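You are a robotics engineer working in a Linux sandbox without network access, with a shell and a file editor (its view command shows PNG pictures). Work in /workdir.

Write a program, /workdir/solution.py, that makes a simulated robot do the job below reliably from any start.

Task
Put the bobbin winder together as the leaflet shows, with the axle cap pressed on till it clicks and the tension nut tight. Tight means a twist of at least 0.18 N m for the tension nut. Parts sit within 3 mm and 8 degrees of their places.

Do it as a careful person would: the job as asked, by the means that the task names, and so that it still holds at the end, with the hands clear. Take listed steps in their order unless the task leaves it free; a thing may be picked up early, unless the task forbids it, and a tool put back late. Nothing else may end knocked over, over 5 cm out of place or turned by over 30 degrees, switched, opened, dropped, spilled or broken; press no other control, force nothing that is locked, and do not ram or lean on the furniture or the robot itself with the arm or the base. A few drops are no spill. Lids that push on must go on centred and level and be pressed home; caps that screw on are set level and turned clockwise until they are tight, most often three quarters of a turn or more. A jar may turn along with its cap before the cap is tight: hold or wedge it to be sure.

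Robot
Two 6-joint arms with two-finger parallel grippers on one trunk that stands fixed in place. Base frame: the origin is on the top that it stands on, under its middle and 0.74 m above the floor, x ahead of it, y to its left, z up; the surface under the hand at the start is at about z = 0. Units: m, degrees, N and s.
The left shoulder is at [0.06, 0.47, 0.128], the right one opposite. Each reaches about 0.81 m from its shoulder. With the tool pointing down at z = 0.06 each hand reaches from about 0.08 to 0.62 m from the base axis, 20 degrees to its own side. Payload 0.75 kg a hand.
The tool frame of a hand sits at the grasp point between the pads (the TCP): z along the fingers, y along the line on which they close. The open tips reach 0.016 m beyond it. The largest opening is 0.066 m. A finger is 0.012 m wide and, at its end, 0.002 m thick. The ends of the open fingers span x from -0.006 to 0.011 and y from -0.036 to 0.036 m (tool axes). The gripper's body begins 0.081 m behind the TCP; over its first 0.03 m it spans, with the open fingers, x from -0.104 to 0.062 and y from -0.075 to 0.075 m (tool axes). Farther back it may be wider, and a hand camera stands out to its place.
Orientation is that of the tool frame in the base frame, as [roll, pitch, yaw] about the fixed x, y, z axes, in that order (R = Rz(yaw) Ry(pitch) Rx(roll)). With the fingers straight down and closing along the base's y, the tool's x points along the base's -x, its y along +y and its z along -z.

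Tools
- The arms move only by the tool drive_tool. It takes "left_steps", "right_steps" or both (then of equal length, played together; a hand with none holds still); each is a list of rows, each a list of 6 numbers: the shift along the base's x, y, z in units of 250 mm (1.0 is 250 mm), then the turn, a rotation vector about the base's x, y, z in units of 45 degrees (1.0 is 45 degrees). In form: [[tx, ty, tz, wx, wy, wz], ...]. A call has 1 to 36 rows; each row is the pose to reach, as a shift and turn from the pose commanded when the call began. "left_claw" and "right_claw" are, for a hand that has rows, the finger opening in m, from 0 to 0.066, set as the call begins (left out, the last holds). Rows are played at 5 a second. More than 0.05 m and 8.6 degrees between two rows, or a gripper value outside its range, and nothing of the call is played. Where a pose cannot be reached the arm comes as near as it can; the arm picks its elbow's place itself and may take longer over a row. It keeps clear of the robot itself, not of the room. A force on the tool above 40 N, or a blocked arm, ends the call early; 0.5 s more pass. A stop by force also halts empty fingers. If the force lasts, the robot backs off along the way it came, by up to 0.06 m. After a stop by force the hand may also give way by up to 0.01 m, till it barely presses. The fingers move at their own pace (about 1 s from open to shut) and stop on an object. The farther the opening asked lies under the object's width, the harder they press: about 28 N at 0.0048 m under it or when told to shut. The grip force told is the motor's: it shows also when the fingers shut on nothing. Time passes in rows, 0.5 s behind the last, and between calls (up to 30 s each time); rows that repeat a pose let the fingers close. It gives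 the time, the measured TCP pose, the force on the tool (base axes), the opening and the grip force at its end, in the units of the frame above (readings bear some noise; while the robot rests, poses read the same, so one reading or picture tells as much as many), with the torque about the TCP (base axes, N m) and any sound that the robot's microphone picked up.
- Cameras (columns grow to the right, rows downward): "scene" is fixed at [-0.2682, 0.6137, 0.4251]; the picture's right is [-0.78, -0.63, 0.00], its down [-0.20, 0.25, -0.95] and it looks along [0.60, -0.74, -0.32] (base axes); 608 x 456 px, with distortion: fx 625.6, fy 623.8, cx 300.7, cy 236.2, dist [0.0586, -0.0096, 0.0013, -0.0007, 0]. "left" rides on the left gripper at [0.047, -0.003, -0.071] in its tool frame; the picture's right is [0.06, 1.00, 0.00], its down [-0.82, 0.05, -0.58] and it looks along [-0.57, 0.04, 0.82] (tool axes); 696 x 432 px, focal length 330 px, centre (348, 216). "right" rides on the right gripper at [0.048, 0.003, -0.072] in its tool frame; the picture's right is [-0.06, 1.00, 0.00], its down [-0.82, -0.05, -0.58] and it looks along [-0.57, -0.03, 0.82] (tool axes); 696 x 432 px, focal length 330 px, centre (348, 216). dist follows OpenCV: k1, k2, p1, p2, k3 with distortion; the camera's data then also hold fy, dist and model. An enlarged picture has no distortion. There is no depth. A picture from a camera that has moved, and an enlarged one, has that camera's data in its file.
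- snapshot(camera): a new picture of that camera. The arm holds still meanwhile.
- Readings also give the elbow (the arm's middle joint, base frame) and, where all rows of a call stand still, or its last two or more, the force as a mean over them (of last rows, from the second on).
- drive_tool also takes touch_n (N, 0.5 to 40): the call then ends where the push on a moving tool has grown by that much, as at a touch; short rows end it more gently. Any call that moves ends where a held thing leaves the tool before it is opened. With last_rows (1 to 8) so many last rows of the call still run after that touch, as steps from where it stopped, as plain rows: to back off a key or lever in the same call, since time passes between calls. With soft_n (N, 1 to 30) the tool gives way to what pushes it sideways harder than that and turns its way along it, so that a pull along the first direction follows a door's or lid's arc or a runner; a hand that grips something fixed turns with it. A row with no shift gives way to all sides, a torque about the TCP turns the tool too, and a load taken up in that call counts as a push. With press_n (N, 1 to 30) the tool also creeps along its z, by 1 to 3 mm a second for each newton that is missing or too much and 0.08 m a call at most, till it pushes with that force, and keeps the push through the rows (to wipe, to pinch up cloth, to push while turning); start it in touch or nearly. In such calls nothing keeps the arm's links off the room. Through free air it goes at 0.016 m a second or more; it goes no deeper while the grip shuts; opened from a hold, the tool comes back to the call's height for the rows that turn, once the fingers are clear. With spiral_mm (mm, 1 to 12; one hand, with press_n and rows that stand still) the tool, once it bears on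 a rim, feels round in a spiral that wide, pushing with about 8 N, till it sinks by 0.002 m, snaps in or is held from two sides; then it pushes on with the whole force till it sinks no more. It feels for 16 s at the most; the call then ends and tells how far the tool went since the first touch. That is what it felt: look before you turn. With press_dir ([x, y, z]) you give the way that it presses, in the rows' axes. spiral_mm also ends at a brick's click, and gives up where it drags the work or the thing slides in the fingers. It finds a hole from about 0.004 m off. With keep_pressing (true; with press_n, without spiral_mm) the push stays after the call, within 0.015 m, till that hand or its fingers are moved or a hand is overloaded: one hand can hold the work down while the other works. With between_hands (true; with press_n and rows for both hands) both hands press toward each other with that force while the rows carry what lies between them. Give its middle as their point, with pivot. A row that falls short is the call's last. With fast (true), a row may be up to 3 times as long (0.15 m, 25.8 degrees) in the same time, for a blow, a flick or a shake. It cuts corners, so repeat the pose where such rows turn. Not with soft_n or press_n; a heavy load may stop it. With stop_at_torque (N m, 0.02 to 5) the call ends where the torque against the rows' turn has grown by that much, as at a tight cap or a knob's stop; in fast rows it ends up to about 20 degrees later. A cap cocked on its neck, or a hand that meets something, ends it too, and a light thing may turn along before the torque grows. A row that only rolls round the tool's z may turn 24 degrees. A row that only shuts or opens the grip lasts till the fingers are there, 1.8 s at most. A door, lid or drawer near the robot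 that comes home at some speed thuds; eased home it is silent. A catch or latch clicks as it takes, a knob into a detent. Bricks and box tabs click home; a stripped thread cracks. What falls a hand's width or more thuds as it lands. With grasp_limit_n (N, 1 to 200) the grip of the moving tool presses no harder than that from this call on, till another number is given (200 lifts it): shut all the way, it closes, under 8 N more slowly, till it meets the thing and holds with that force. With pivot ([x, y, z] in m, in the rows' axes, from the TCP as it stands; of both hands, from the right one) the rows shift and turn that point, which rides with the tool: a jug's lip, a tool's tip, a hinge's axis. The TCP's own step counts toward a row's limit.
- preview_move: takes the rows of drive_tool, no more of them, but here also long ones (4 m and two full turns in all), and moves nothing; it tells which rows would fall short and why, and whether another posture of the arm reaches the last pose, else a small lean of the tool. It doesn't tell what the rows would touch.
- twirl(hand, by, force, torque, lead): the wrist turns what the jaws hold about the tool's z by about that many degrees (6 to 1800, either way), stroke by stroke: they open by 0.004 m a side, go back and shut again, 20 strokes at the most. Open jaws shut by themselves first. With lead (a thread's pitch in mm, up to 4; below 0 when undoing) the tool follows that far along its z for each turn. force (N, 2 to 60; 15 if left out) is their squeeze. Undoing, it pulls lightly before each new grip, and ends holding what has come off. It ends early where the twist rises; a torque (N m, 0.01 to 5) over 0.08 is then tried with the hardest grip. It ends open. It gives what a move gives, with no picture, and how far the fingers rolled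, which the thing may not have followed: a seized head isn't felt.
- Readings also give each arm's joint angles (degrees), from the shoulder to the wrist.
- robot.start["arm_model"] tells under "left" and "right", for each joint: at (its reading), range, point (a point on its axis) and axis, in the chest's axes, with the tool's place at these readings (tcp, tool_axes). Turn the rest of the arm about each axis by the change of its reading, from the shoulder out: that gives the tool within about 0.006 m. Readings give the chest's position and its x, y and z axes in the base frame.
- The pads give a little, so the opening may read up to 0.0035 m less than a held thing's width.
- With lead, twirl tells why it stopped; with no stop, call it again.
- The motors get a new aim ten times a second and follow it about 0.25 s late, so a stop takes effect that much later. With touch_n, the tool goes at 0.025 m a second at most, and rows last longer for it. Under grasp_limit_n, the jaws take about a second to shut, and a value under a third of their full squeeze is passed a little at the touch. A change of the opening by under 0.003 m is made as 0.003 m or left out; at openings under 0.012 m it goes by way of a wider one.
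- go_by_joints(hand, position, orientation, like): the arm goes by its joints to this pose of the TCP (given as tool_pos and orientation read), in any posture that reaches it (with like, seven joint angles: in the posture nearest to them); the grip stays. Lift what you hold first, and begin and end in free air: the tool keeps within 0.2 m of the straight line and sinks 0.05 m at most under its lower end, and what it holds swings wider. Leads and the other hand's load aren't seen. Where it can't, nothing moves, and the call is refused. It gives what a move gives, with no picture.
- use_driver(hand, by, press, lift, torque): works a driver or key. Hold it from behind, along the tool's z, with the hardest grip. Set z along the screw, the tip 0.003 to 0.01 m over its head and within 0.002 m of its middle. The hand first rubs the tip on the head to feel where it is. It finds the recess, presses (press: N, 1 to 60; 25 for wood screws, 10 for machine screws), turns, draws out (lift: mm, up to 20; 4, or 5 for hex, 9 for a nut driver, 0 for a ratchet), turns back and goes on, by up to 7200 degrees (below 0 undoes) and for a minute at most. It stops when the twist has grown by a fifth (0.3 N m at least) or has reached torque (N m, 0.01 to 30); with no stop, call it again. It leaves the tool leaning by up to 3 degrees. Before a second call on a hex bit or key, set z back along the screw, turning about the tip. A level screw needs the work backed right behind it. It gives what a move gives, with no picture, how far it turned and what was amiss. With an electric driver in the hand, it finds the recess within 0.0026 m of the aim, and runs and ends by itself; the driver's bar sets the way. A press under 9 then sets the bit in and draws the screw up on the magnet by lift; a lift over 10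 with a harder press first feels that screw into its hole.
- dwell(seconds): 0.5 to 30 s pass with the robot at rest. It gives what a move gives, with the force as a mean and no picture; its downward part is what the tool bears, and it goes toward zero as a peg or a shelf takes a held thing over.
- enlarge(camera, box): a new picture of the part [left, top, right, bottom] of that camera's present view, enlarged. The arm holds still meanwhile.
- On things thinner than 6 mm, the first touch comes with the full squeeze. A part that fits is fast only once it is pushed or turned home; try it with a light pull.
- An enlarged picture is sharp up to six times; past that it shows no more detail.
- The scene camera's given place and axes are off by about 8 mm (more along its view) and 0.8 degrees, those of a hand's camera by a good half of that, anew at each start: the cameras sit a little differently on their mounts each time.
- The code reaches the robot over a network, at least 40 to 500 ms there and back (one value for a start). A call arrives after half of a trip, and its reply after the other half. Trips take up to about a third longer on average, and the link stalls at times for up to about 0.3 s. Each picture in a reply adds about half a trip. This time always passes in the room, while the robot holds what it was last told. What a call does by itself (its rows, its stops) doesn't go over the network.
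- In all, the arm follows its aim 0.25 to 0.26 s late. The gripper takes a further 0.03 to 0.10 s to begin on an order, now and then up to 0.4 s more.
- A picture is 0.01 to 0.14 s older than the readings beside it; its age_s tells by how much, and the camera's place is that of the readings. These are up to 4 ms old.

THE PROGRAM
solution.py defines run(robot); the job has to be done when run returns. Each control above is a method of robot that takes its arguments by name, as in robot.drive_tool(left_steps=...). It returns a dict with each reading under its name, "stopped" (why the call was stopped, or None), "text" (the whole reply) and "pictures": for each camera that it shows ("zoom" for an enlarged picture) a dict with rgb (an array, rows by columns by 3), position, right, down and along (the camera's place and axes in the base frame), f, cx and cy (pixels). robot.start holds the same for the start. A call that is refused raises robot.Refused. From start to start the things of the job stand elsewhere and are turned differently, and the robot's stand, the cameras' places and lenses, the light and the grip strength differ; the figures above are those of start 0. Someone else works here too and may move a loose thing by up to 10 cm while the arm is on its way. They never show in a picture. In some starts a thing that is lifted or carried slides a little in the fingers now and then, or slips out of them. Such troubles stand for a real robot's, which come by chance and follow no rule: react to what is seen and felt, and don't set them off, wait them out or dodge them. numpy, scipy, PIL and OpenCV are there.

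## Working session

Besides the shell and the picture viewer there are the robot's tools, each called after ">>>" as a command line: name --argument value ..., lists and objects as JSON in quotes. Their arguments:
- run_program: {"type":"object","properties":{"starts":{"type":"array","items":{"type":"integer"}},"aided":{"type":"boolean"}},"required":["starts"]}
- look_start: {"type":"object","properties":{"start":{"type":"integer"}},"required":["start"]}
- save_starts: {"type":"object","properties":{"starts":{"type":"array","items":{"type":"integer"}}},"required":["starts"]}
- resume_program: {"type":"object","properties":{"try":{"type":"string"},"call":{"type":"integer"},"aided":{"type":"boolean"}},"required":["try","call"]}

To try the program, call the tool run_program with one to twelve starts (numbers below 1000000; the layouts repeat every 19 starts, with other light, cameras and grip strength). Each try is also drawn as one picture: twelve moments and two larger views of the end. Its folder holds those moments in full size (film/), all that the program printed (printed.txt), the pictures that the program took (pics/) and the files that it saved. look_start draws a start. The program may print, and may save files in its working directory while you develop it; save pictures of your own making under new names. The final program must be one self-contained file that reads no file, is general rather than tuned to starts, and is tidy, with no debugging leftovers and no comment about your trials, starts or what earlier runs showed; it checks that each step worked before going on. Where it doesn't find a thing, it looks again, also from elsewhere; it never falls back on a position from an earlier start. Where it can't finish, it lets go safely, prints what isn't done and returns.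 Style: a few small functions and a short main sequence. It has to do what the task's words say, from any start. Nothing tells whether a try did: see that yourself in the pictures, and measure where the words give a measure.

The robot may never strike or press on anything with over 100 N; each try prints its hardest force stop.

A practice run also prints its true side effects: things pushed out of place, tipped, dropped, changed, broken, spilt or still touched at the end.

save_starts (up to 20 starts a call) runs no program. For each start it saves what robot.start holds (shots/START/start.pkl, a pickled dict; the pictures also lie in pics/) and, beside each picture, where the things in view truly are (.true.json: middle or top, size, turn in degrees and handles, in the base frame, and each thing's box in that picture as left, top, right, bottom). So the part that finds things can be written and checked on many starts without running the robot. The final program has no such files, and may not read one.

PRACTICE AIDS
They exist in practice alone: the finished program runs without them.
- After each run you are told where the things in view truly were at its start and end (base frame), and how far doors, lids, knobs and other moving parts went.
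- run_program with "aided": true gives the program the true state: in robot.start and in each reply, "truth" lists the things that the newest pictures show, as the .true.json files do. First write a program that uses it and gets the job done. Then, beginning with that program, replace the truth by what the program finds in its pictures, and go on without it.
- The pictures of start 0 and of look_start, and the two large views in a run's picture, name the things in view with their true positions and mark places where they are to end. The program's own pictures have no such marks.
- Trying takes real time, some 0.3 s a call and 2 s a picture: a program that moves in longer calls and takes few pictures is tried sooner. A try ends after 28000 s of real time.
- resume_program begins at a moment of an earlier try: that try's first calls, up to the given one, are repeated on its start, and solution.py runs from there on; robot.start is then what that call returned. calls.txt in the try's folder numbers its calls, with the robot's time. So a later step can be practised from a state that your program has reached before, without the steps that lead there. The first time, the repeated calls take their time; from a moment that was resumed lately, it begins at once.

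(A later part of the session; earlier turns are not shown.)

>>> run_program --starts '[17]' --aided true

```text
start 17: the program ran to its end; ended at 237 s after 153 calls; force stops 0; side effects: bw disc0 is still touched; bw nut is still touched; picture: runs/022_start17/film.png
truly, at the start (base frame, m): winder base middle [0.292, -0.072, 0.042], turned -90.0 degrees; crank wheel middle [0.363, -0.245, 0.027], turned 94.0 degrees; tyred spindle middle [0.195, -0.085, 0.027], turned -158.0 degrees; brass bobbin middle [0.222, -0.242, 0.02], turned -90.0 degrees; tension disc middle [0.292, 0.178, 0.016], turned -90.0 degrees; tension disc middle [0.292, 0.108, 0.016], turned -90.0 degrees; spool felt middle [0.367, 0.178, 0.017], turned -90.0 degrees; thread spool middle [0.419, -0.048, 0.034], turned 59.0 degrees; axle cap middle [0.196, -0.042, 0.014], turned -9.0 degrees; tension nut middle [0.269, 0.225, 0.014], turned -98.0 degrees; bobbin winder board middle [0.292, -0.072, 0.009], turned -90.0 degrees; bobbin winder leaflet middle [0.579, -0.096, 0.133], turned -89.0 degrees
truly, at the end (base frame, m): winder base middle [0.292, -0.072, 0.042], turned -90.0 degrees; crank wheel middle [0.363, -0.245, 0.027], turned 94.0 degrees; tyred spindle middle [0.195, -0.085, 0.027], turned -158.0 degrees; brass bobbin middle [0.222, -0.242, 0.02], turned -90.0 degrees; tension disc middle [0.26, -0.011, 0.05], turned -89.0 degrees; tension disc middle [0.261, -0.01, 0.046], turned -110.0 degrees; spool felt middle [0.367, 0.178, 0.017], turned -90.0 degrees; thread spool middle [0.419, -0.048, 0.034], turned 59.0 degrees; axle cap middle [0.196, -0.042, 0.014], turned -9.0 degrees; tension nut middle [0.26, -0.01, 0.061], turned 38.0 degrees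; bobbin winder board middle [0.292, -0.072, 0.009], turned -90.0 degrees; blue toddler t-shirt middle [0.339, -0.556, 0.032], its own corners (two of the hem, then the upper outer ends) [[0.418, -0.551, 0.001], [0.346, -0.56, 0.001], [0.29, -0.458, 0.001], [0.394, -0.633, 0.001]], the middle of its top edge [0.255, -0.533, 0.005], 20% lying open; bobbin winder leaflet middle [0.579, -0.096, 0.133], turned -89.0 degrees
r pin -0.7 -0.4 0.3
  [110] lowered 0.1 0.5 0.1 force -1.2 1.6 1.7
  [113] down off 1.7 0.1 32.4 tilt 0.6 j6 -7.4 -0.3 T 0.09 gap 24.8  [([0.292, -0.072], -90.0), (0.065, -165.0)]
  [121] back off 0.7 0.0 29.1 tilt 0.3 j6 159.3 0.6 T -0.08 gap 36.0  [([0.292, -0.072], -90.0), (0.065, -165.0)]
  [124] turned off 0.2 0.5 28.1 tilt 0.4 j6 -159.5 -0.5 T 0.06 gap 24.1  [([0.292, -0.072], -90.0), (0.065, -122.0)]
  [127] back off 0.8 0.1 28.3 tilt 0.4 j6 159.5 0.5 T -0.07 gap 34.2  [([0.292, -0.072], -90.0), (0.065, -123.0)]
  [130] turned off 0.6 0.9 27.6 tilt 0.4 j6 -159.4 -0.6 T 0.1 gap 24.5  [([0.292, -0.072], -90.0), (0.064, -84.0)]
  [133] back off -2.2 -1.2 29.2 tilt 1.4 j6 159.4 0.5 T -0.08 gap 34.6  [([0.292, -0.072], -90.0), (0.064, -84.0)]
  [136] turned off -1.4 -1.0 28.2 tilt 1.3 j6 -159.7 -0.3 T 0.07 gap 24.8  [([0.292, -0.072], -90.0), (0.063, -42.0)]
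  [139] back off 0.8 -0.7 27.7 tilt 0.9 j6 159.7 0.3 T -0.06 gap 33.8  [([0.292, -0.072], -90.0), (0.063, -42.0)]
  [142] turned off 0.1 0.6 27.4 tilt 1.0 j6 -159.7 -0.3 T 0.09 gap 24.1  [([0.292, -0.072], -90.0), (0.062, -1.0)]
  [145] back off 1.2 -0.2 27.4 tilt 1.1 j6 159.7 0.3 T -0.04 gap 34.2  [([0.292, -0.072], -90.0), (0.062, -1.0)]
  [148] turned off 0.1 0.4 26.6 tilt 0.9 j6 -159.5 -0.5 T 0.12 gap 24.8  [([0.292, -0.072], -90.0), (0.061, 38.0)]
  [151] back off -2.6 -2.2 26.4 tilt 1.9 j6 159.3 0.7 T -0.08 gap 34.6  [([0.292, -0.072], -90.0), (0.061, 38.0)]
Traceback (most recent call last):
  File "solution.py", line 1202, in run
    try: _run(_Robot(robot))
         ~~~~^^^^^^^^^^^^^^^
  File "solution.py", line 1136, in run
    stopped = arm.roll(-160, 12, stop_at_torque=0.12); rep('turned')
  File "solution.py", line 703, in roll
    stopped = self.send([aim + np.radians([0, 0, 0, 0, 0, by]) for by in angles], **options)["stopped"]
              ~~~~~~~~~^^^^^^^^^^^^^^^^^^^^^^^^^^^^^^^^^^^^^^^^^^^^^^^^^^^^^^^^^^^^^^^^^^^^^
  File "solution.py", line 643, in send
    reply = self.note(self.robot.drive_tool(**{f"{self.name}_steps": np.array(rows).tolist()}, **options))
                      ~~~~~~~~~~~~~~~~~~~~~^^^^^^^^^^^^^^^^^^^^^^^^^^^^^^^^^^^^^^^^^^^^^^^^^^^^^^^^^^^^^^
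  File "solution.py", line 1193, in call
    r = getattr(s._r, n)(**k)
Refused: row 1 steps farther than a row can; nothing moved
```

```bash
cd /workdir && cut -c1-250 runs/022_start17/printed.txt | grep -A70 'down off'
```

```text
  [113] down off 1.7 0.1 32.4 tilt 0.6 j6 -7.4 -0.3 T 0.09 gap 24.8  [([0.292, -0.072], -90.0), (0.065, -165.0)]
  [121] back off 0.7 0.0 29.1 tilt 0.3 j6 159.3 0.6 T -0.08 gap 36.0  [([0.292, -0.072], -90.0), (0.065, -165.0)]
  [124] turned off 0.2 0.5 28.1 tilt 0.4 j6 -159.5 -0.5 T 0.06 gap 24.1  [([0.292, -0.072], -90.0), (0.065, -122.0)]
  [127] back off 0.8 0.1 28.3 tilt 0.4 j6 159.5 0.5 T -0.07 gap 34.2  [([0.292, -0.072], -90.0), (0.065, -123.0)]
  [130] turned off 0.6 0.9 27.6 tilt 0.4 j6 -159.4 -0.6 T 0.1 gap 24.5  [([0.292, -0.072], -90.0), (0.064, -84.0)]
  [133] back off -2.2 -1.2 29.2 tilt 1.4 j6 159.4 0.5 T -0.08 gap 34.6  [([0.292, -0.072], -90.0), (0.064, -84.0)]
  [136] turned off -1.4 -1.0 28.2 tilt 1.3 j6 -159.7 -0.3 T 0.07 gap 24.8  [([0.292, -0.072], -90.0), (0.063, -42.0)]
  [139] back off 0.8 -0.7 27.7 tilt 0.9 j6 159.7 0.3 T -0.06 gap 33.8  [([0.292, -0.072], -90.0), (0.063, -42.0)]
  [142] turned off 0.1 0.6 27.4 tilt 1.0 j6 -159.7 -0.3 T 0.09 gap 24.1  [([0.292, -0.072], -90.0), (0.062, -1.0)]
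  [145] back off 1.2 -0.2 27.4 tilt 1.1 j6 159.7 0.3 T -0.04 gap 34.2  [([0.292, -0.072], -90.0), (0.062, -1.0)]
  [148] turned off 0.1 0.4 26.6 tilt 0.9 j6 -159.5 -0.5 T 0.12 gap 24.8  [([0.292, -0.072], -90.0), (0.061, 38.0)]
  [151] back off -2.6 -2.2 26.4 tilt 1.9 j6 159.3 0.7 T -0.08 gap 34.6  [([0.292, -0.072], -90.0), (0.061, 38.0)]
Traceback (most recent call last):
  File "solution.py", line 1202, in run
    try: _run(_Robot(robot))
         ~~~~^^^^^^^^^^^^^^^
  File "solution.py", line 1136, in run
    stopped = arm.roll(-160, 12, stop_at_torque=0.12); rep('turned')
  File "solution.py", line 703, in roll
    stopped = self.send([aim + np.radians([0, 0, 0, 0, 0, by]) for by in angles], **options)["stopped"]
              ~~~~~~~~~^^^^^^^^^^^^^^^^^^^^^^^^^^^^^^^^^^^^^^^^^^^^^^^^^^^^^^^^^^^^^^^^^^^^^
  File "solution.py", line 643, in send
    reply = self.note(self.robot.drive_tool(**{f"{self.name}_steps": np.array(rows).tolist()}, **options))
                      ~~~~~~~~~~~~~~~~~~~~~^^^^^^^^^^^^^^^^^^^^^^^^^^^^^^^^^^^^^^^^^^^^^^^^^^^^^^^^^^^^^^
  File "solution.py", line 1193, in call
    r = getattr(s._r, n)(**k)
Refused: row 1 steps farther than a row can; nothing moved
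```

```bash
cd /workdir && ls && wc -l src/*.py && cat src/a_head.py src/b_model.py
```

```text
X.pkl
X12.pkl
X2.pkl
an10.py
an10b.py
an11.py
an12.py
an12b.py
an20.py
an21.py
an22.py
an23.py
build.py
cover.py
cover2.py
cover3.py
dev.py
devtail.py
eng0.py
grid.py
kin0.py
lib0.py
main_aided.py
main_servo.py
main_survey.py
main_t.py
main_t2.py
mbase.py
mbase2.py
mfing.py
mfing2.py
mont.py
mpart.py
pics
plot.py
runs
shots
showfits.py
solution.py
src
start0
t1.py
t2.py
t3.py
t4.py
truthp.py
v
   94 src/a_head.py
   75 src/b_model.py
  341 src/c_vision.py
  208 src/d_arm.py
  100 src/e_bench.py
   90 src/f_survey.py
   71 src/h_plan.py
  124 src/i_work.py
 1103 total
"""Puts the bobbin winder together in the order of its leaflet.

The hand cameras measure the fingers, the winder base and each part by fitting their outlines to
the edges in a picture. Lengths are in m unless they are multiplied by MM, angles in degrees unless
they are joint angles. A pose is a 4 x 4 matrix in the robot's base frame.
"""
from collections import namedtuple
from dataclasses import dataclass, replace
from functools import cached_property, lru_cache, partial
from itertools import product

import cv2
import numpy as np
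from scipy.ndimage import gaussian_filter1d, maximum_filter
from scipy.optimize import least_squares
from scipy.spatial.transform import Rotation

MM = 0.001
X, Y, Z = np.eye(3)


# ---------------------------------------------------------------- poses

def unit(v):
    return v / np.maximum(np.linalg.norm(v, axis=-1, keepdims=True), 1e-12)


def frame(rotation=np.eye(3), position=(0, 0, 0)):
    pose = np.eye(4)
    pose[:3, :3], pose[:3, 3] = rotation, position
    return pose


def inverse(pose):
    return frame(pose[:3, :3].T, -pose[:3, 3] @ pose[:3, :3])


def carry(pose, points):
    return np.asarray(points) @ pose[:3, :3].T + pose[:3, 3]


def shifted(pose, by):
    return frame(pose[:3, :3], pose[:3, 3] + by)


def spin(rotvec):
    """The rotation matrix of a rotation vector in radians."""
    return cv2.Rodrigues(np.asarray(rotvec, float))[0]


def turn(axis, degrees):
    return spin(np.radians(degrees) * axis)


def turn_onto(a, b):
    """The least rotation that takes the direction a to the direction b."""
    axis = np.cross(a, b)
    return spin(unit(axis) * np.arctan2(np.linalg.norm(axis), a @ b))


def turned(pose, rotation, about):
    return frame(rotation @ pose[:3, :3], about + rotation @ (pose[:3, 3] - about))


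def difference(a, b):
    """Shift and rotation vector that lead from pose a to pose b."""
    return np.r_[b[:3, 3] - a[:3, 3], Rotation.from_matrix(b[:3, :3] @ a[:3, :3].T).as_rotvec()]


def moved(pose, by):
    return frame(spin(by[3:]) @ pose[:3, :3], pose[:3, 3] + by[:3])


def angle(a, b):
    return np.degrees(np.arccos(np.clip(unit(a) @ unit(b), -1, 1)))


def heading(v):
    return np.degrees(np.arctan2(v[1], v[0]))


def wrapped(degrees):
    return (degrees + 180) % 360 - 180


def upright(pose):
    return frame(turn_onto(pose[:3, 2], Z) @ pose[:3, :3], pose[:3, 3])


def pointing_down(yaw=0.0, lean=0.0):
    """Tool axes: the hand camera faces along yaw, and lean tips the fingers back toward it."""
    return turn(Z, yaw) @ turn(Y, lean) @ np.diag([-1.0, 1.0, -1.0])


# ---------------------------------------------------------------- the things of the job

Pin = namedtuple("Pin", "foot radius top collar seat")


@dataclass(eq=False)
class Part:
    """A turned part. Its frame is in the middle of its underside, which ends at the height seat.

    rings are its edges (radius, height) and drums its solid lengths (radius, bottom, top). The
    fingers take it where it has this width, round the height grip and with their tips not below tips.
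    """
    name: str
    pin: Pin
    rings: np.ndarray
    drums: np.ndarray
    radius: float
    height: float
    seat: float
    width: float
    grip: float
    tips: float


def pin_in_mm(x, y, *sizes):
    return Pin(np.array([x, y, 0]) * MM, *np.multiply(sizes, MM))


def part_in_mm(name, pin, rings, drums, **sizes):
    rings, drums = np.multiply(rings, MM), np.multiply(drums, MM)
    return Part(name, pin, rings, drums, *rings.max(0), **{key: size * MM for key, size in sizes.items()})


# The winder base's frame is in the middle of its plate's top, x toward the axle.
PLATE, PLATE_ROUNDING, PLATE_TOP = np.array([220, 124, 20]) * MM, 3 * MM, 26 * MM
BOARD = np.array([330, 600, 6]) * MM
AXLE = pin_in_mm(52, 0, 5, 44.8, 11, 3.9)
STUB = pin_in_mm(-6, 0, 3, 23.6, 7, 3.9)
STUD = pin_in_mm(-62, -32, 3, 42.5, 8, 18)
SPOOL_PIN = pin_in_mm(-78, 32, 3, 52.8, 0, 0)
SHAFT = pin_in_mm(-6, 0, 2.8, 45, 8, 30)
PINS = (AXLE, STUB, STUD, SPOOL_PIN)

SPINDLE = part_in_mm("tyred spindle", STUB,
                     [(12.5, 1.5), (12.5, 10.5), (8, 12), (8, 25.5), (7.5, 26), (2.8, 26), (2.8, 40), (1.8, 41)],
                     [(12.5, 1.5, 10.5), (8, 12, 25.5), (2.8, 26, 40)], seat=4, width=16, grip=21, tips=15)
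WHEEL = part_in_mm("crank wheel", AXLE, [(45, 1), (45, 11), (44, 12), (39, 12), (37, 9), (13, 9), (13, 29.3), (5.25, 29.3)],
                   [(45, 1, 9), (13, 9, 29.3)], seat=4, width=26, grip=22, tips=14)
HANDLE = part_in_mm("crank handle", None, [(7, 12), (7, 39.5), (4.5, 42)], [(7, 12, 39.5)], seat=0, width=14, grip=0, tips=0)
HANDLE_FOOT = 34 * MM * X
CAP = part_in_mm("axle cap", AXLE, [(11, 0), (11, 13), (8, 16)], [(11, 0, 13), (8, 13, 16)], seat=35, width=22, grip=8, tips=2)
DISC = part_in_mm("tension disc", STUD, [(15, 0.5), (15, 3.5), (14.5, 4), (4.3, 4)], [(15, 0.5, 3.5)],
                  seat=18, width=30, grip=2, tips=-6)
UPPER_DISC = replace(DISC, name="second tension disc", seat=DISC.seat + DISC.height)
NUT = part_in_mm("tension nut", STUD, [(12.8, 5), (12.8, 14), (12, 15), (4.1, 15), (8, 0)], [(8, 0, 5), (12.8, 5, 14)],
                 seat=26, width=26, grip=9.5, tips=2)
BOBBIN = part_in_mm("bobbin", SHAFT, [(10, 0), (10, 0.8), (10, 11.2), (10, 12), (3.15, 12)],
                    [(10, 0, 0.8), (4.1, 0.8, 11.2), (10, 11.2, 12)], seat=30, width=20, grip=6, tips=-5)
FELT = part_in_mm("spool felt", SPOOL_PIN, [(20, 0.5), (20, 4.5), (19.5, 5), (4.6, 5), (3.6, 4)], [(20, 0.5, 4.5)],
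                  seat=0, width=40, grip=2.5, tips=-5.5)
SPOOL = part_in_mm("thread spool", SPOOL_PIN, [(15, 0), (15, 3), (14.25, 3), (15, 53), (15, 56), (3.45, 56)],
                   [(15, 0, 3), (14.25, 3, 53), (15, 53, 56)], seat=5, width=29, grip=47, tips=38)
PARTS = (SPINDLE, WHEEL, CAP, DISC, UPPER_DISC, NUT, BOBBIN, FELT, SPOOL)

# A finger in the tool frame, y counted from its inner face: what it covers in a picture, and its
# edges there (from, to, the way out, samples).
TIP = np.array([3, 0, 16]) * MM
FINGER_COVER = np.array([(7.8, 0, 16), (7.8, 1.6, 16), (15.8, 19, -24), (15.8, 300, -24), (-28, 300, -55),
                         (-28, 7, -55), (-1.8, 0, 15.5)]) * MM
FINGER_EDGES = (((7.8, 1.6, 16), (11.8, 10.25, -3.8), (0, 1, 1), 16),
                ((-1.8, -0.1, 15.5), (-12.5, 2.9, -13.8), (0, -1, 0), 18),
                ((7.8, 0.05, 16), (-1.8, -0.1, 15.5), (0, -1, 1), 12),
                ((7.8, 0.05, 16), (7.8, 1.6, 16), (1, 0, 1), 2))
```

```bash
cd /workdir && cat src/c_vision.py
```

```text
# ---------------------------------------------------------------- pictures

def camera_pose(picture):
    axes = np.array([picture["right"], picture["down"], picture["along"]]).T
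    return frame(Rotation.from_matrix(axes).as_matrix(), picture["position"])


class View:
    """A picture with its camera and, for a hand camera, the pose and opening of that hand."""

    def __init__(self, picture, camera, tool=None, gap=0.0):
        self.rgb, self.camera, self.tool, self.gap = picture["rgb"], camera, tool, gap
        self.eye, self.f = camera[:3, 3], picture["f"]
        self.middle = np.array([picture["cx"], picture["cy"]]) - 0.5
        self.size = np.array(self.rgb.shape[1::-1])
        if "dist" in picture:
            lens = np.array([[self.f, 0, self.middle[0]], [0, picture["fy"], self.middle[1]], [0, 0, 1]])
            pinhole = np.array([[self.f, 0, self.middle[0]], [0, self.f, self.middle[1]], [0, 0, 1]])
            self.rgb = cv2.undistort(self.rgb, lens, np.asarray(picture["dist"], float), None, pinhole)

    def place(self, tool, mount):
        self.tool, self.camera, self.eye = tool, tool @ mount, carry(tool, mount[:3, 3])

    def depth(self, points):
        return np.maximum((points - self.eye) @ self.camera[:3, 2], 2 * MM)

    def pixels(self, points):
        across = (points - self.eye) @ self.camera[:3, :2]
        return self.middle + self.f * across / self.depth(points)[..., None]

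    def on_level(self, pixels, height):
        """Where the rays through these pixels meet a level plane."""
        rays = (np.asarray(pixels) - self.middle) / self.f @ self.camera[:3, :2].T + self.camera[:3, 2]
        return self.eye + rays * (height - self.eye[2]) / np.minimum(rays[..., 2:], -0.01)

    @cached_property
    def colour(self):
        return cv2.GaussianBlur(self.rgb.astype(np.float32), (0, 0), 0.7)

    @cached_property
    def teal(self):
        red, green = self.colour[..., 0], self.colour[..., 1]
        return (green - red) / (cv2.GaussianBlur(green, (0, 0), 6) + 30)

    @cached_property
    def dark(self):
        return 0.5 / (1 + (self.colour.mean(2) / 75) ** 3)

    def channel(self, kinds):
        return self.dark if kinds[0] == DARK_INSIDE else self.teal

    @cached_property
    def blind(self):
        """The pixels at the picture's border and on the fingers."""
        free = np.ones(self.rgb.shape[:2], np.uint8)
        for side in (1, -1) if self.tool is not None else ():
            corners = (FINGER_COVER + self.gap / 2 * Y) * [1, side, 1]
            cv2.fillPoly(free, [self.pixels(carry(self.tool, corners)).astype(np.int32)], 0)
        blind = cv2.distanceTransform(free, cv2.DIST_L2, 3) < self.f * 0.009
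        blind[:4] = blind[-4:] = blind[:, :4] = blind[:, -4:] = True
        return blind

    def shows(self, points):
        column, row = np.moveaxis(np.clip(self.pixels(points), 0, self.size - 1).astype(int), -1, 0)
        return ~self.blind[row, column]


def sample(image, pixels):
    pixels = np.asarray(pixels, np.float32)
    return cv2.remap(image, pixels[..., 0], pixels[..., 1], cv2.INTER_LINEAR, borderMode=cv2.BORDER_REPLICATE)


# ---------------------------------------------------------------- outlines
# An outline is an array with one row for each sample of an edge: its point, its tangent, the way
# out of the shape and what to look for there.

ANY_EDGE, TEAL_INSIDE, TEAL_OUTSIDE, DARK_INSIDE = 0, 1, -1, 2


def samples(points, tangents, outward, kind):
    return np.hstack([*np.broadcast_arrays(points, tangents, outward), np.full((len(points), 1), kind)])


def circle(middle, radius, count, kind=ANY_EDGE):
    angles = (np.arange(count) + 0.5) * 2 * np.pi / count
    outward = np.stack([np.cos(angles), np.sin(angles), 0 * angles], 1)
    return samples(middle + radius * outward, np.cross(Z, outward), outward, kind)


def flank(a, b, radius, eye, toward, count, kind=ANY_EDGE):
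    """One side of the silhouette of a rod from a to b."""
    along = unit(b - a)
    to_eye = eye - a - along * ((eye - a) @ along)
    across = unit(np.cross(along, to_eye))
    share = min(radius / np.linalg.norm(to_eye), 1.0)
    outward = unit(to_eye) * share + across * np.sign(across @ toward) * np.sqrt(1 - share ** 2)
    points = a + np.outer((np.arange(count) + 0.5) / count, b - a)
    return samples(points + radius * outward, along, outward, kind)


def behind(points, eye, drums):
    """Which points upright drums (x, y, radius, bottom, top) hide from the eye."""
    rays, hidden = eye - points, np.zeros(len(points), bool)
    rise = np.where(abs(rays[:, 2]) < 1e-9, 1e-9, rays[:, 2])
    for x, y, radius, bottom, top in drums:
        ends = np.sort([(bottom - points[:, 2]) / rise, (top - points[:, 2]) / rise], axis=0)
        first, last = np.maximum(ends[0], 0), np.minimum(ends[1], 1)
        offsets = points[:, :2] - [x, y]
        nearest = np.clip(-(offsets * rays[:, :2]).sum(1) / ((rays[:, :2] ** 2).sum(1) + 1e-12), first, last)
        hidden |= (last > first) & (np.linalg.norm(offsets + nearest[:, None] * rays[:, :2], axis=1) < radius)
    return hidden


def part_outline(part, eye):
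    rows = [circle(height * Z, radius, int(np.clip(radius / MM * 5, 20, 100))) for radius, height in part.rings]
    for radius, bottom, top in part.drums:
        count = int((top - bottom) / (1.6 * MM))
        if count >= 3 and np.linalg.norm(eye[:2]) > 1.3 * radius:
            rows += [flank(bottom * Z, top * Z, radius, eye, side * np.cross(Z, eye), count) for side in (1, -1)]
    rows = np.vstack(rows)
    solid = [(0, 0, radius - 0.15 * MM, bottom + 0.1 * MM, top - 0.1 * MM) for radius, bottom, top in part.drums]
    return rows[~behind(rows[:, :3], eye, solid)]


def base_outline(eye, fitted=()):
    """The rim of the plate and the bright faces of its pins, but not what fitted parts cover."""
    rows, half = [], PLATE[:2] / 2 - PLATE_ROUNDING
    for k, (out, along) in enumerate(((X, Y), (Y, X))):
        for side in (1, -1):
            middle, reach = side * half[k] * out - PLATE_ROUNDING * Z, (half[1 - k] - 4 * MM) * along
            if side * eye[k] < half[k] + 2 * PLATE_ROUNDING:
                rows.append(flank(middle - reach, middle + reach, PLATE_ROUNDING, eye, side * out + Z,
                                  (36, 60)[k], TEAL_INSIDE))
    solid = []
    for pin in PINS:
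        rows.append(circle(pin.foot + (pin.top - MM) * Z, pin.radius, 20, TEAL_OUTSIDE))
        if pin.collar:
            rows.append(circle(pin.foot + pin.seat * Z, pin.collar, 44, TEAL_OUTSIDE))
        solid.append((*pin.foot[:2], pin.radius + MM, 0, pin.top - 3 * MM))
    solid += [(*part.pin.foot[:2], part.radius + 2 * MM, 0, part.seat + part.height + 4 * MM) for part in fitted]
    rows = np.vstack(rows)
    return rows[~behind(rows[:, :3], eye, solid)]


def board_outline(eye):
    corners = np.array([(1, 1, 1), (-1, 1, 1), (-1, -1, 1), (1, -1, 1)]) * BOARD / 2
    return np.vstack([samples(np.linspace(a, b, 40), unit(b - a), np.cross(unit(b - a), Z), TEAL_INSIDE)
                      for a, b in zip(corners, np.roll(corners, -1, 0))])


def finger_outline(gap):
    rows = []
    for a, b, outward, count in FINGER_EDGES:
        points = (a + np.outer((np.arange(count) + 0.5) / count, np.subtract(b, a))) * MM + gap / 2 * Y
        rows += [samples(points * mirror, unit(np.subtract(b, a)) * mirror, np.multiply(outward, mirror), DARK_INSIDE)
                 for mirror in ([1, 1, 1], [1, -1, 1])]
    return np.vstack(rows)


# ---------------------------------------------------------------- fitting outlines to pictures

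Fit = namedtuple("Fit", "pose share count spread")
NO_FIT = Fit(np.eye(4), 0.0, 0, np.eye(6))


def placed_outline(view, outline, pose, hidden=None):
    """The samples that the view shows: their points, their normals in the picture and their kinds."""
    rows = outline(carry(inverse(pose), view.eye))
    points = carry(pose, rows[:, :3])
    shown = view.shows(points)
    if hidden:
        shown &= ~hidden(view, points)
    rows, points = rows[shown], points[shown]
    pixels = view.pixels(points)
    tangents, outward = (view.pixels(points + 1e-4 * rows[:, k:k + 3] @ pose[:3, :3].T) - pixels for k in (3, 6))
    normals = unit(tangents[:, ::-1] * [-1, 1])
    return points, normals * np.where((normals * outward).sum(1) < 0, -1, 1)[:, None], rows[:, 9]


def nearest_edges(view, points, normals, kinds, reach):
    """Pixels of the best edge along each normal, and which samples found one."""
    pixels = view.pixels(points)
    limits = np.maximum(reach * view.f / view.depth(points), 2.0)[:, None]
    steps = np.arange(-np.ceil(limits.max()) - 3, np.ceil(limits.max()) + 3.1, 0.5)
    lines = pixels[:, None] + steps[:, None] * normals[:, None]
    beside = (normals[:, ::-1] * [-1, 1])[:, None]

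    def slopes(image):
        return 2 * gaussian_filter1d(sum(sample(image, lines + k * beside) for k in (-1.5, 0, 1.5)) / 3, 1.6, 1, 1)

    if kinds.any():
        strength = -slopes(view.channel(kinds)) * np.sign(kinds)[:, None] / 0.009
    else:
        strength = np.linalg.norm(slopes(view.colour), axis=2) / 2.2
    peaks = (strength >= np.roll(strength, 1, 1)) & (strength > np.roll(strength, -1, 1))
    peaks &= (strength > 1) & (abs(steps) <= limits)
    best = np.clip((peaks * np.sqrt(abs(strength)) * np.exp(-0.5 * (steps / limits) ** 2)).argmax(1), 1, len(steps) - 2)
    a, b, c = (strength[np.arange(len(best)), best + k] for k in (-1, 0, 1))
    offsets = steps[best] + np.clip(0.25 * (a - c) / np.minimum(a - 2 * b + c, -1e-9), -0.25, 0.25)
    return pixels + offsets[:, None] * normals, peaks.any(1)


def misfits(view, pose, local, normals, edges):
    """How far samples lie from their edges, the derivative by the pose, and the noise, all in m."""
    points = carry(pose, local)
    pixels, scale = view.pixels(points), view.depth(points) / view.f
    by_shift = np.c_[normals, -((pixels - view.middle) * normals).sum(1) / view.f] @ view.camera[:3, :3].T
    return (((pixels - edges) * normals).sum(1) * scale, np.c_[by_shift, np.cross(points - pose[:3, 3], by_shift)],
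            np.hypot(0.3 * scale, 0.05 * MM))


def fit(views, outline, pose, reaches, guess, shift, tilt, hidden=None):
    """Draws the pose onto the edges, looking for them within each reach (mm) in turn.

    shift and tilt tell how far the guess may be off. The fit holds the pose, the share and count
    of the samples that lie on an edge, and the covariance of the pose.
    """
    prior = np.diag(np.r_[shift * np.ones(3), np.radians(tilt) * np.ones(3)] ** -2.0)
    for reach in np.multiply(reaches, MM):
        matches, shown = [], 0
        for view in views:
            points, normals, kinds = placed_outline(view, outline, pose, hidden)
            if len(points):
                edges, found = nearest_edges(view, points, normals, kinds, reach)
                matches.append((view, carry(inverse(pose), points[found]), normals[found], edges[found]))
                shown += len(points)
        if not matches:
            return Fit(pose, 0.0, 0, np.linalg.inv(prior))
        for _ in range(4):
            errors, slopes, noise = map(np.concatenate, zip(*(misfits(m[0], pose, *m[1:]) for m in matches)))
            width = np.maximum(reach / 4, 1.5 * noise)
            weights = 1 / (1 + (errors / width) ** 2) ** 2 / (2 * width) ** 2
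            stiffness = (slopes.T * weights) @ slopes + prior
            pose = moved(pose, np.linalg.solve(stiffness, prior @ difference(pose, guess) - slopes.T @ (weights * errors)))
    count = int((abs(errors) < 2.5 * noise).sum())
    return Fit(pose, count / shown, count, np.linalg.inv(stiffness))


def best_of(fits):
    return max(fits, key=lambda found: found.count * found.share ** 0.5, default=NO_FIT)


def edge_support(view, points, normals, kinds, shifts, step):
    """For each shift of the samples, how well edges run along them (0 to 1)."""
    blur = max(0.6 * step * view.f / view.depth(points).mean(), 0.8)
    if kinds.any():
        image = cv2.GaussianBlur(view.channel(kinds), (0, 0), blur)
        field = np.dstack([cv2.Sobel(image, -1, *d) / 8 for d in ((1, 0), (0, 1))])
    else:
        gx, gy = (cv2.Sobel(np.log(view.colour + 20), -1, *d) / 8 for d in ((1, 0), (0, 1)))
        field = cv2.GaussianBlur(np.dstack([(gx * gx).sum(2), (gx * gy).sum(2), (gy * gy).sum(2)]), (0, 0), blur)
    field[view.blind] = 0
    scores, (nx, ny) = [], normals.T.astype(np.float32)
    for some in np.array_split(shifts, len(shifts) // 4000 + 1):
        values = np.moveaxis(sample(field, view.pixels(points + some[:, None])), -1, 0)
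        if kinds.any():
            gx, gy = values
            strength = (-(gx * nx + gy * ny) * np.sign(kinds) - abs(gx * ny - gy * nx)) * blur / 0.03
        else:
            xx, xy, yy = values
            across = np.maximum(xx * nx * nx + 2 * xy * nx * ny + yy * ny * ny, 0)
            strength = (np.sqrt(across) - np.sqrt(np.maximum(xx + yy - across, 0))) * np.sqrt(blur) / 0.05
        strength = np.maximum(strength, 0)
        scores.append((strength / (1 + strength)).mean(1))
    return np.concatenate(scores)


def search(view, outline, pose, span, rise, step, hidden=None, keep=3):
    """The poses with the most edge support, within span beside the given one and rise along the ray."""
    points, normals, kinds = placed_outline(view, outline, pose, hidden)
    if len(points) < 10:
        return []
    ray = unit(pose[:3, 3] - view.eye)
    beside = unit(np.cross(view.camera[:3, 1], ray))
    counts = int(span / step), int(span / step), int(rise / (5 * step))
    grid = np.stack(np.meshgrid(*(np.arange(-n, n + 1) for n in counts), indexing="ij"), -1)
    shifts = grid @ (step * np.array([beside, np.cross(ray, beside), 5 * ray]))
    every = slice(None, None, max(1, len(points) // 70))
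    scores = edge_support(view, points[every], normals[every], kinds[every], shifts.reshape(-1, 3), step)
    scores = scores.reshape(grid.shape[:3])
    peaks = scores == maximum_filter(scores, (5, 5, 9))
    return [shifted(pose, shift) for shift in shifts[peaks][np.argsort(-scores[peaks])[:keep]]]


def fit_fingers(view, tool, gap):
    rows = finger_outline(gap)
    return best_of(fit([view], lambda eye: rows, pose, (3, 2, 1, 0.6, 0.6), pose, 0.02, 0.4)
                   for pose in search(view, lambda eye: rows, tool, 0.016, 0.028, 0.0008))


def fit_base(views, guess, shift, tilt, fitted=(), hidden=None):
    """The winder base, near a guess that is off by about that shift and tilt."""
    outline = partial(base_outline, fitted=fitted)
    starts, reaches = [guess], (3, 2, 1, 0.6, 0.6)
    if shift > 3 * MM:
        starts += search(views[0], outline, guess, 2.5 * shift, 2 * shift, 0.003, hidden, keep=2)
        reaches = (8, 6, 4) + reaches
    return best_of(fit(views, outline, start, reaches, guess, shift, tilt, hidden) for start in starts)


def find_base(view):
    """The winder base, looked for all round the biggest teal patch."""
    grid = np.stack(np.meshgrid(np.arange(0, 0.6, 0.004), np.arange(-0.4, 0.4, 0.004), [PLATE_TOP]), -1)[:, :, 0]
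    teal = (sample(view.teal, view.pixels(grid)) > 0.12) & view.shows(grid)
    count, patches, stats, _ = cv2.connectedComponentsWithStats(cv2.erode(teal.astype(np.uint8), np.ones((5, 5))))
    if count < 2 or stats[1:, cv2.CC_STAT_AREA].max() < 250:
        return NO_FIT
    middle = grid[patches == 1 + stats[1:, cv2.CC_STAT_AREA].argmax()].mean(0)
    found = best_of(fit_base([view], frame(turn(Z, yaw), middle), 0.02, 5.0) for yaw in range(0, 360, 10))
    return best_of(fit_base([view], found.pose @ frame(turn(Z, yaw)), 0.01, 5.0) for yaw in (0, 180))


def find_board(views, base):
    """The board on which the winder base stands."""
    guess = frame(position=base[:3, 3] * [1, 1, 0])
    starts = [frame(position=pose[:3, 3] * [1, 1, 0]) for view in views for pose in search(view, board_outline, guess, 0.16, 0, 0.005)]
    return best_of(fit(views, board_outline, start, (30, 20, 12, 8, 4), start, (0.1, 0.1, MM), (0.1, 0.1, 10)) for start in starts)


def find_handle(view, wheel):
    """The wheel's pose, turned till its x points at the wooden handle, which is yellower than the wheel."""
    yaws = np.arange(0, 360, 2)
    poses = [wheel @ frame(turn(Z, yaw)) for yaw in yaws]
    points = np.array([carry(pose, HANDLE_FOOT + np.outer(np.linspace(0.014, 0.04, 10), Z)) for pose in poses])
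    red, green, blue = np.moveaxis(sample(view.colour, view.pixels(points)), -1, 0)
    wooden = np.clip((green - blue) / (red + 20), 0, 0.2) * view.shows(points)
    return poses[gaussian_filter1d(wooden @ np.linspace(2, 1, 10), 3, mode="wrap").argmax()]


def fit_part(view, part, guess, shift, tilt, hidden=None):
    """A part, near a guess that is off by about that shift (one figure, or one for each axis) and tilt."""
    outline, step = partial(part_outline, part), max(part.radius / 22, 0.8 * MM)

    def fitted(start):
        return fit([view], outline, start, (2, 1.5, 1, 0.6, 0.4), guess, shift, tilt, hidden)

    found = best_of(map(fitted, [guess] + search(view, outline, guess, 2.5 * np.max(shift), 2 * np.min(shift), step, hidden)))
    ray = unit(found.pose[:3, 3] - view.eye)
    return best_of([found] + [fitted(shifted(found.pose, k * MM * ray)) for k in (-8, -4, 4, 8)])
```

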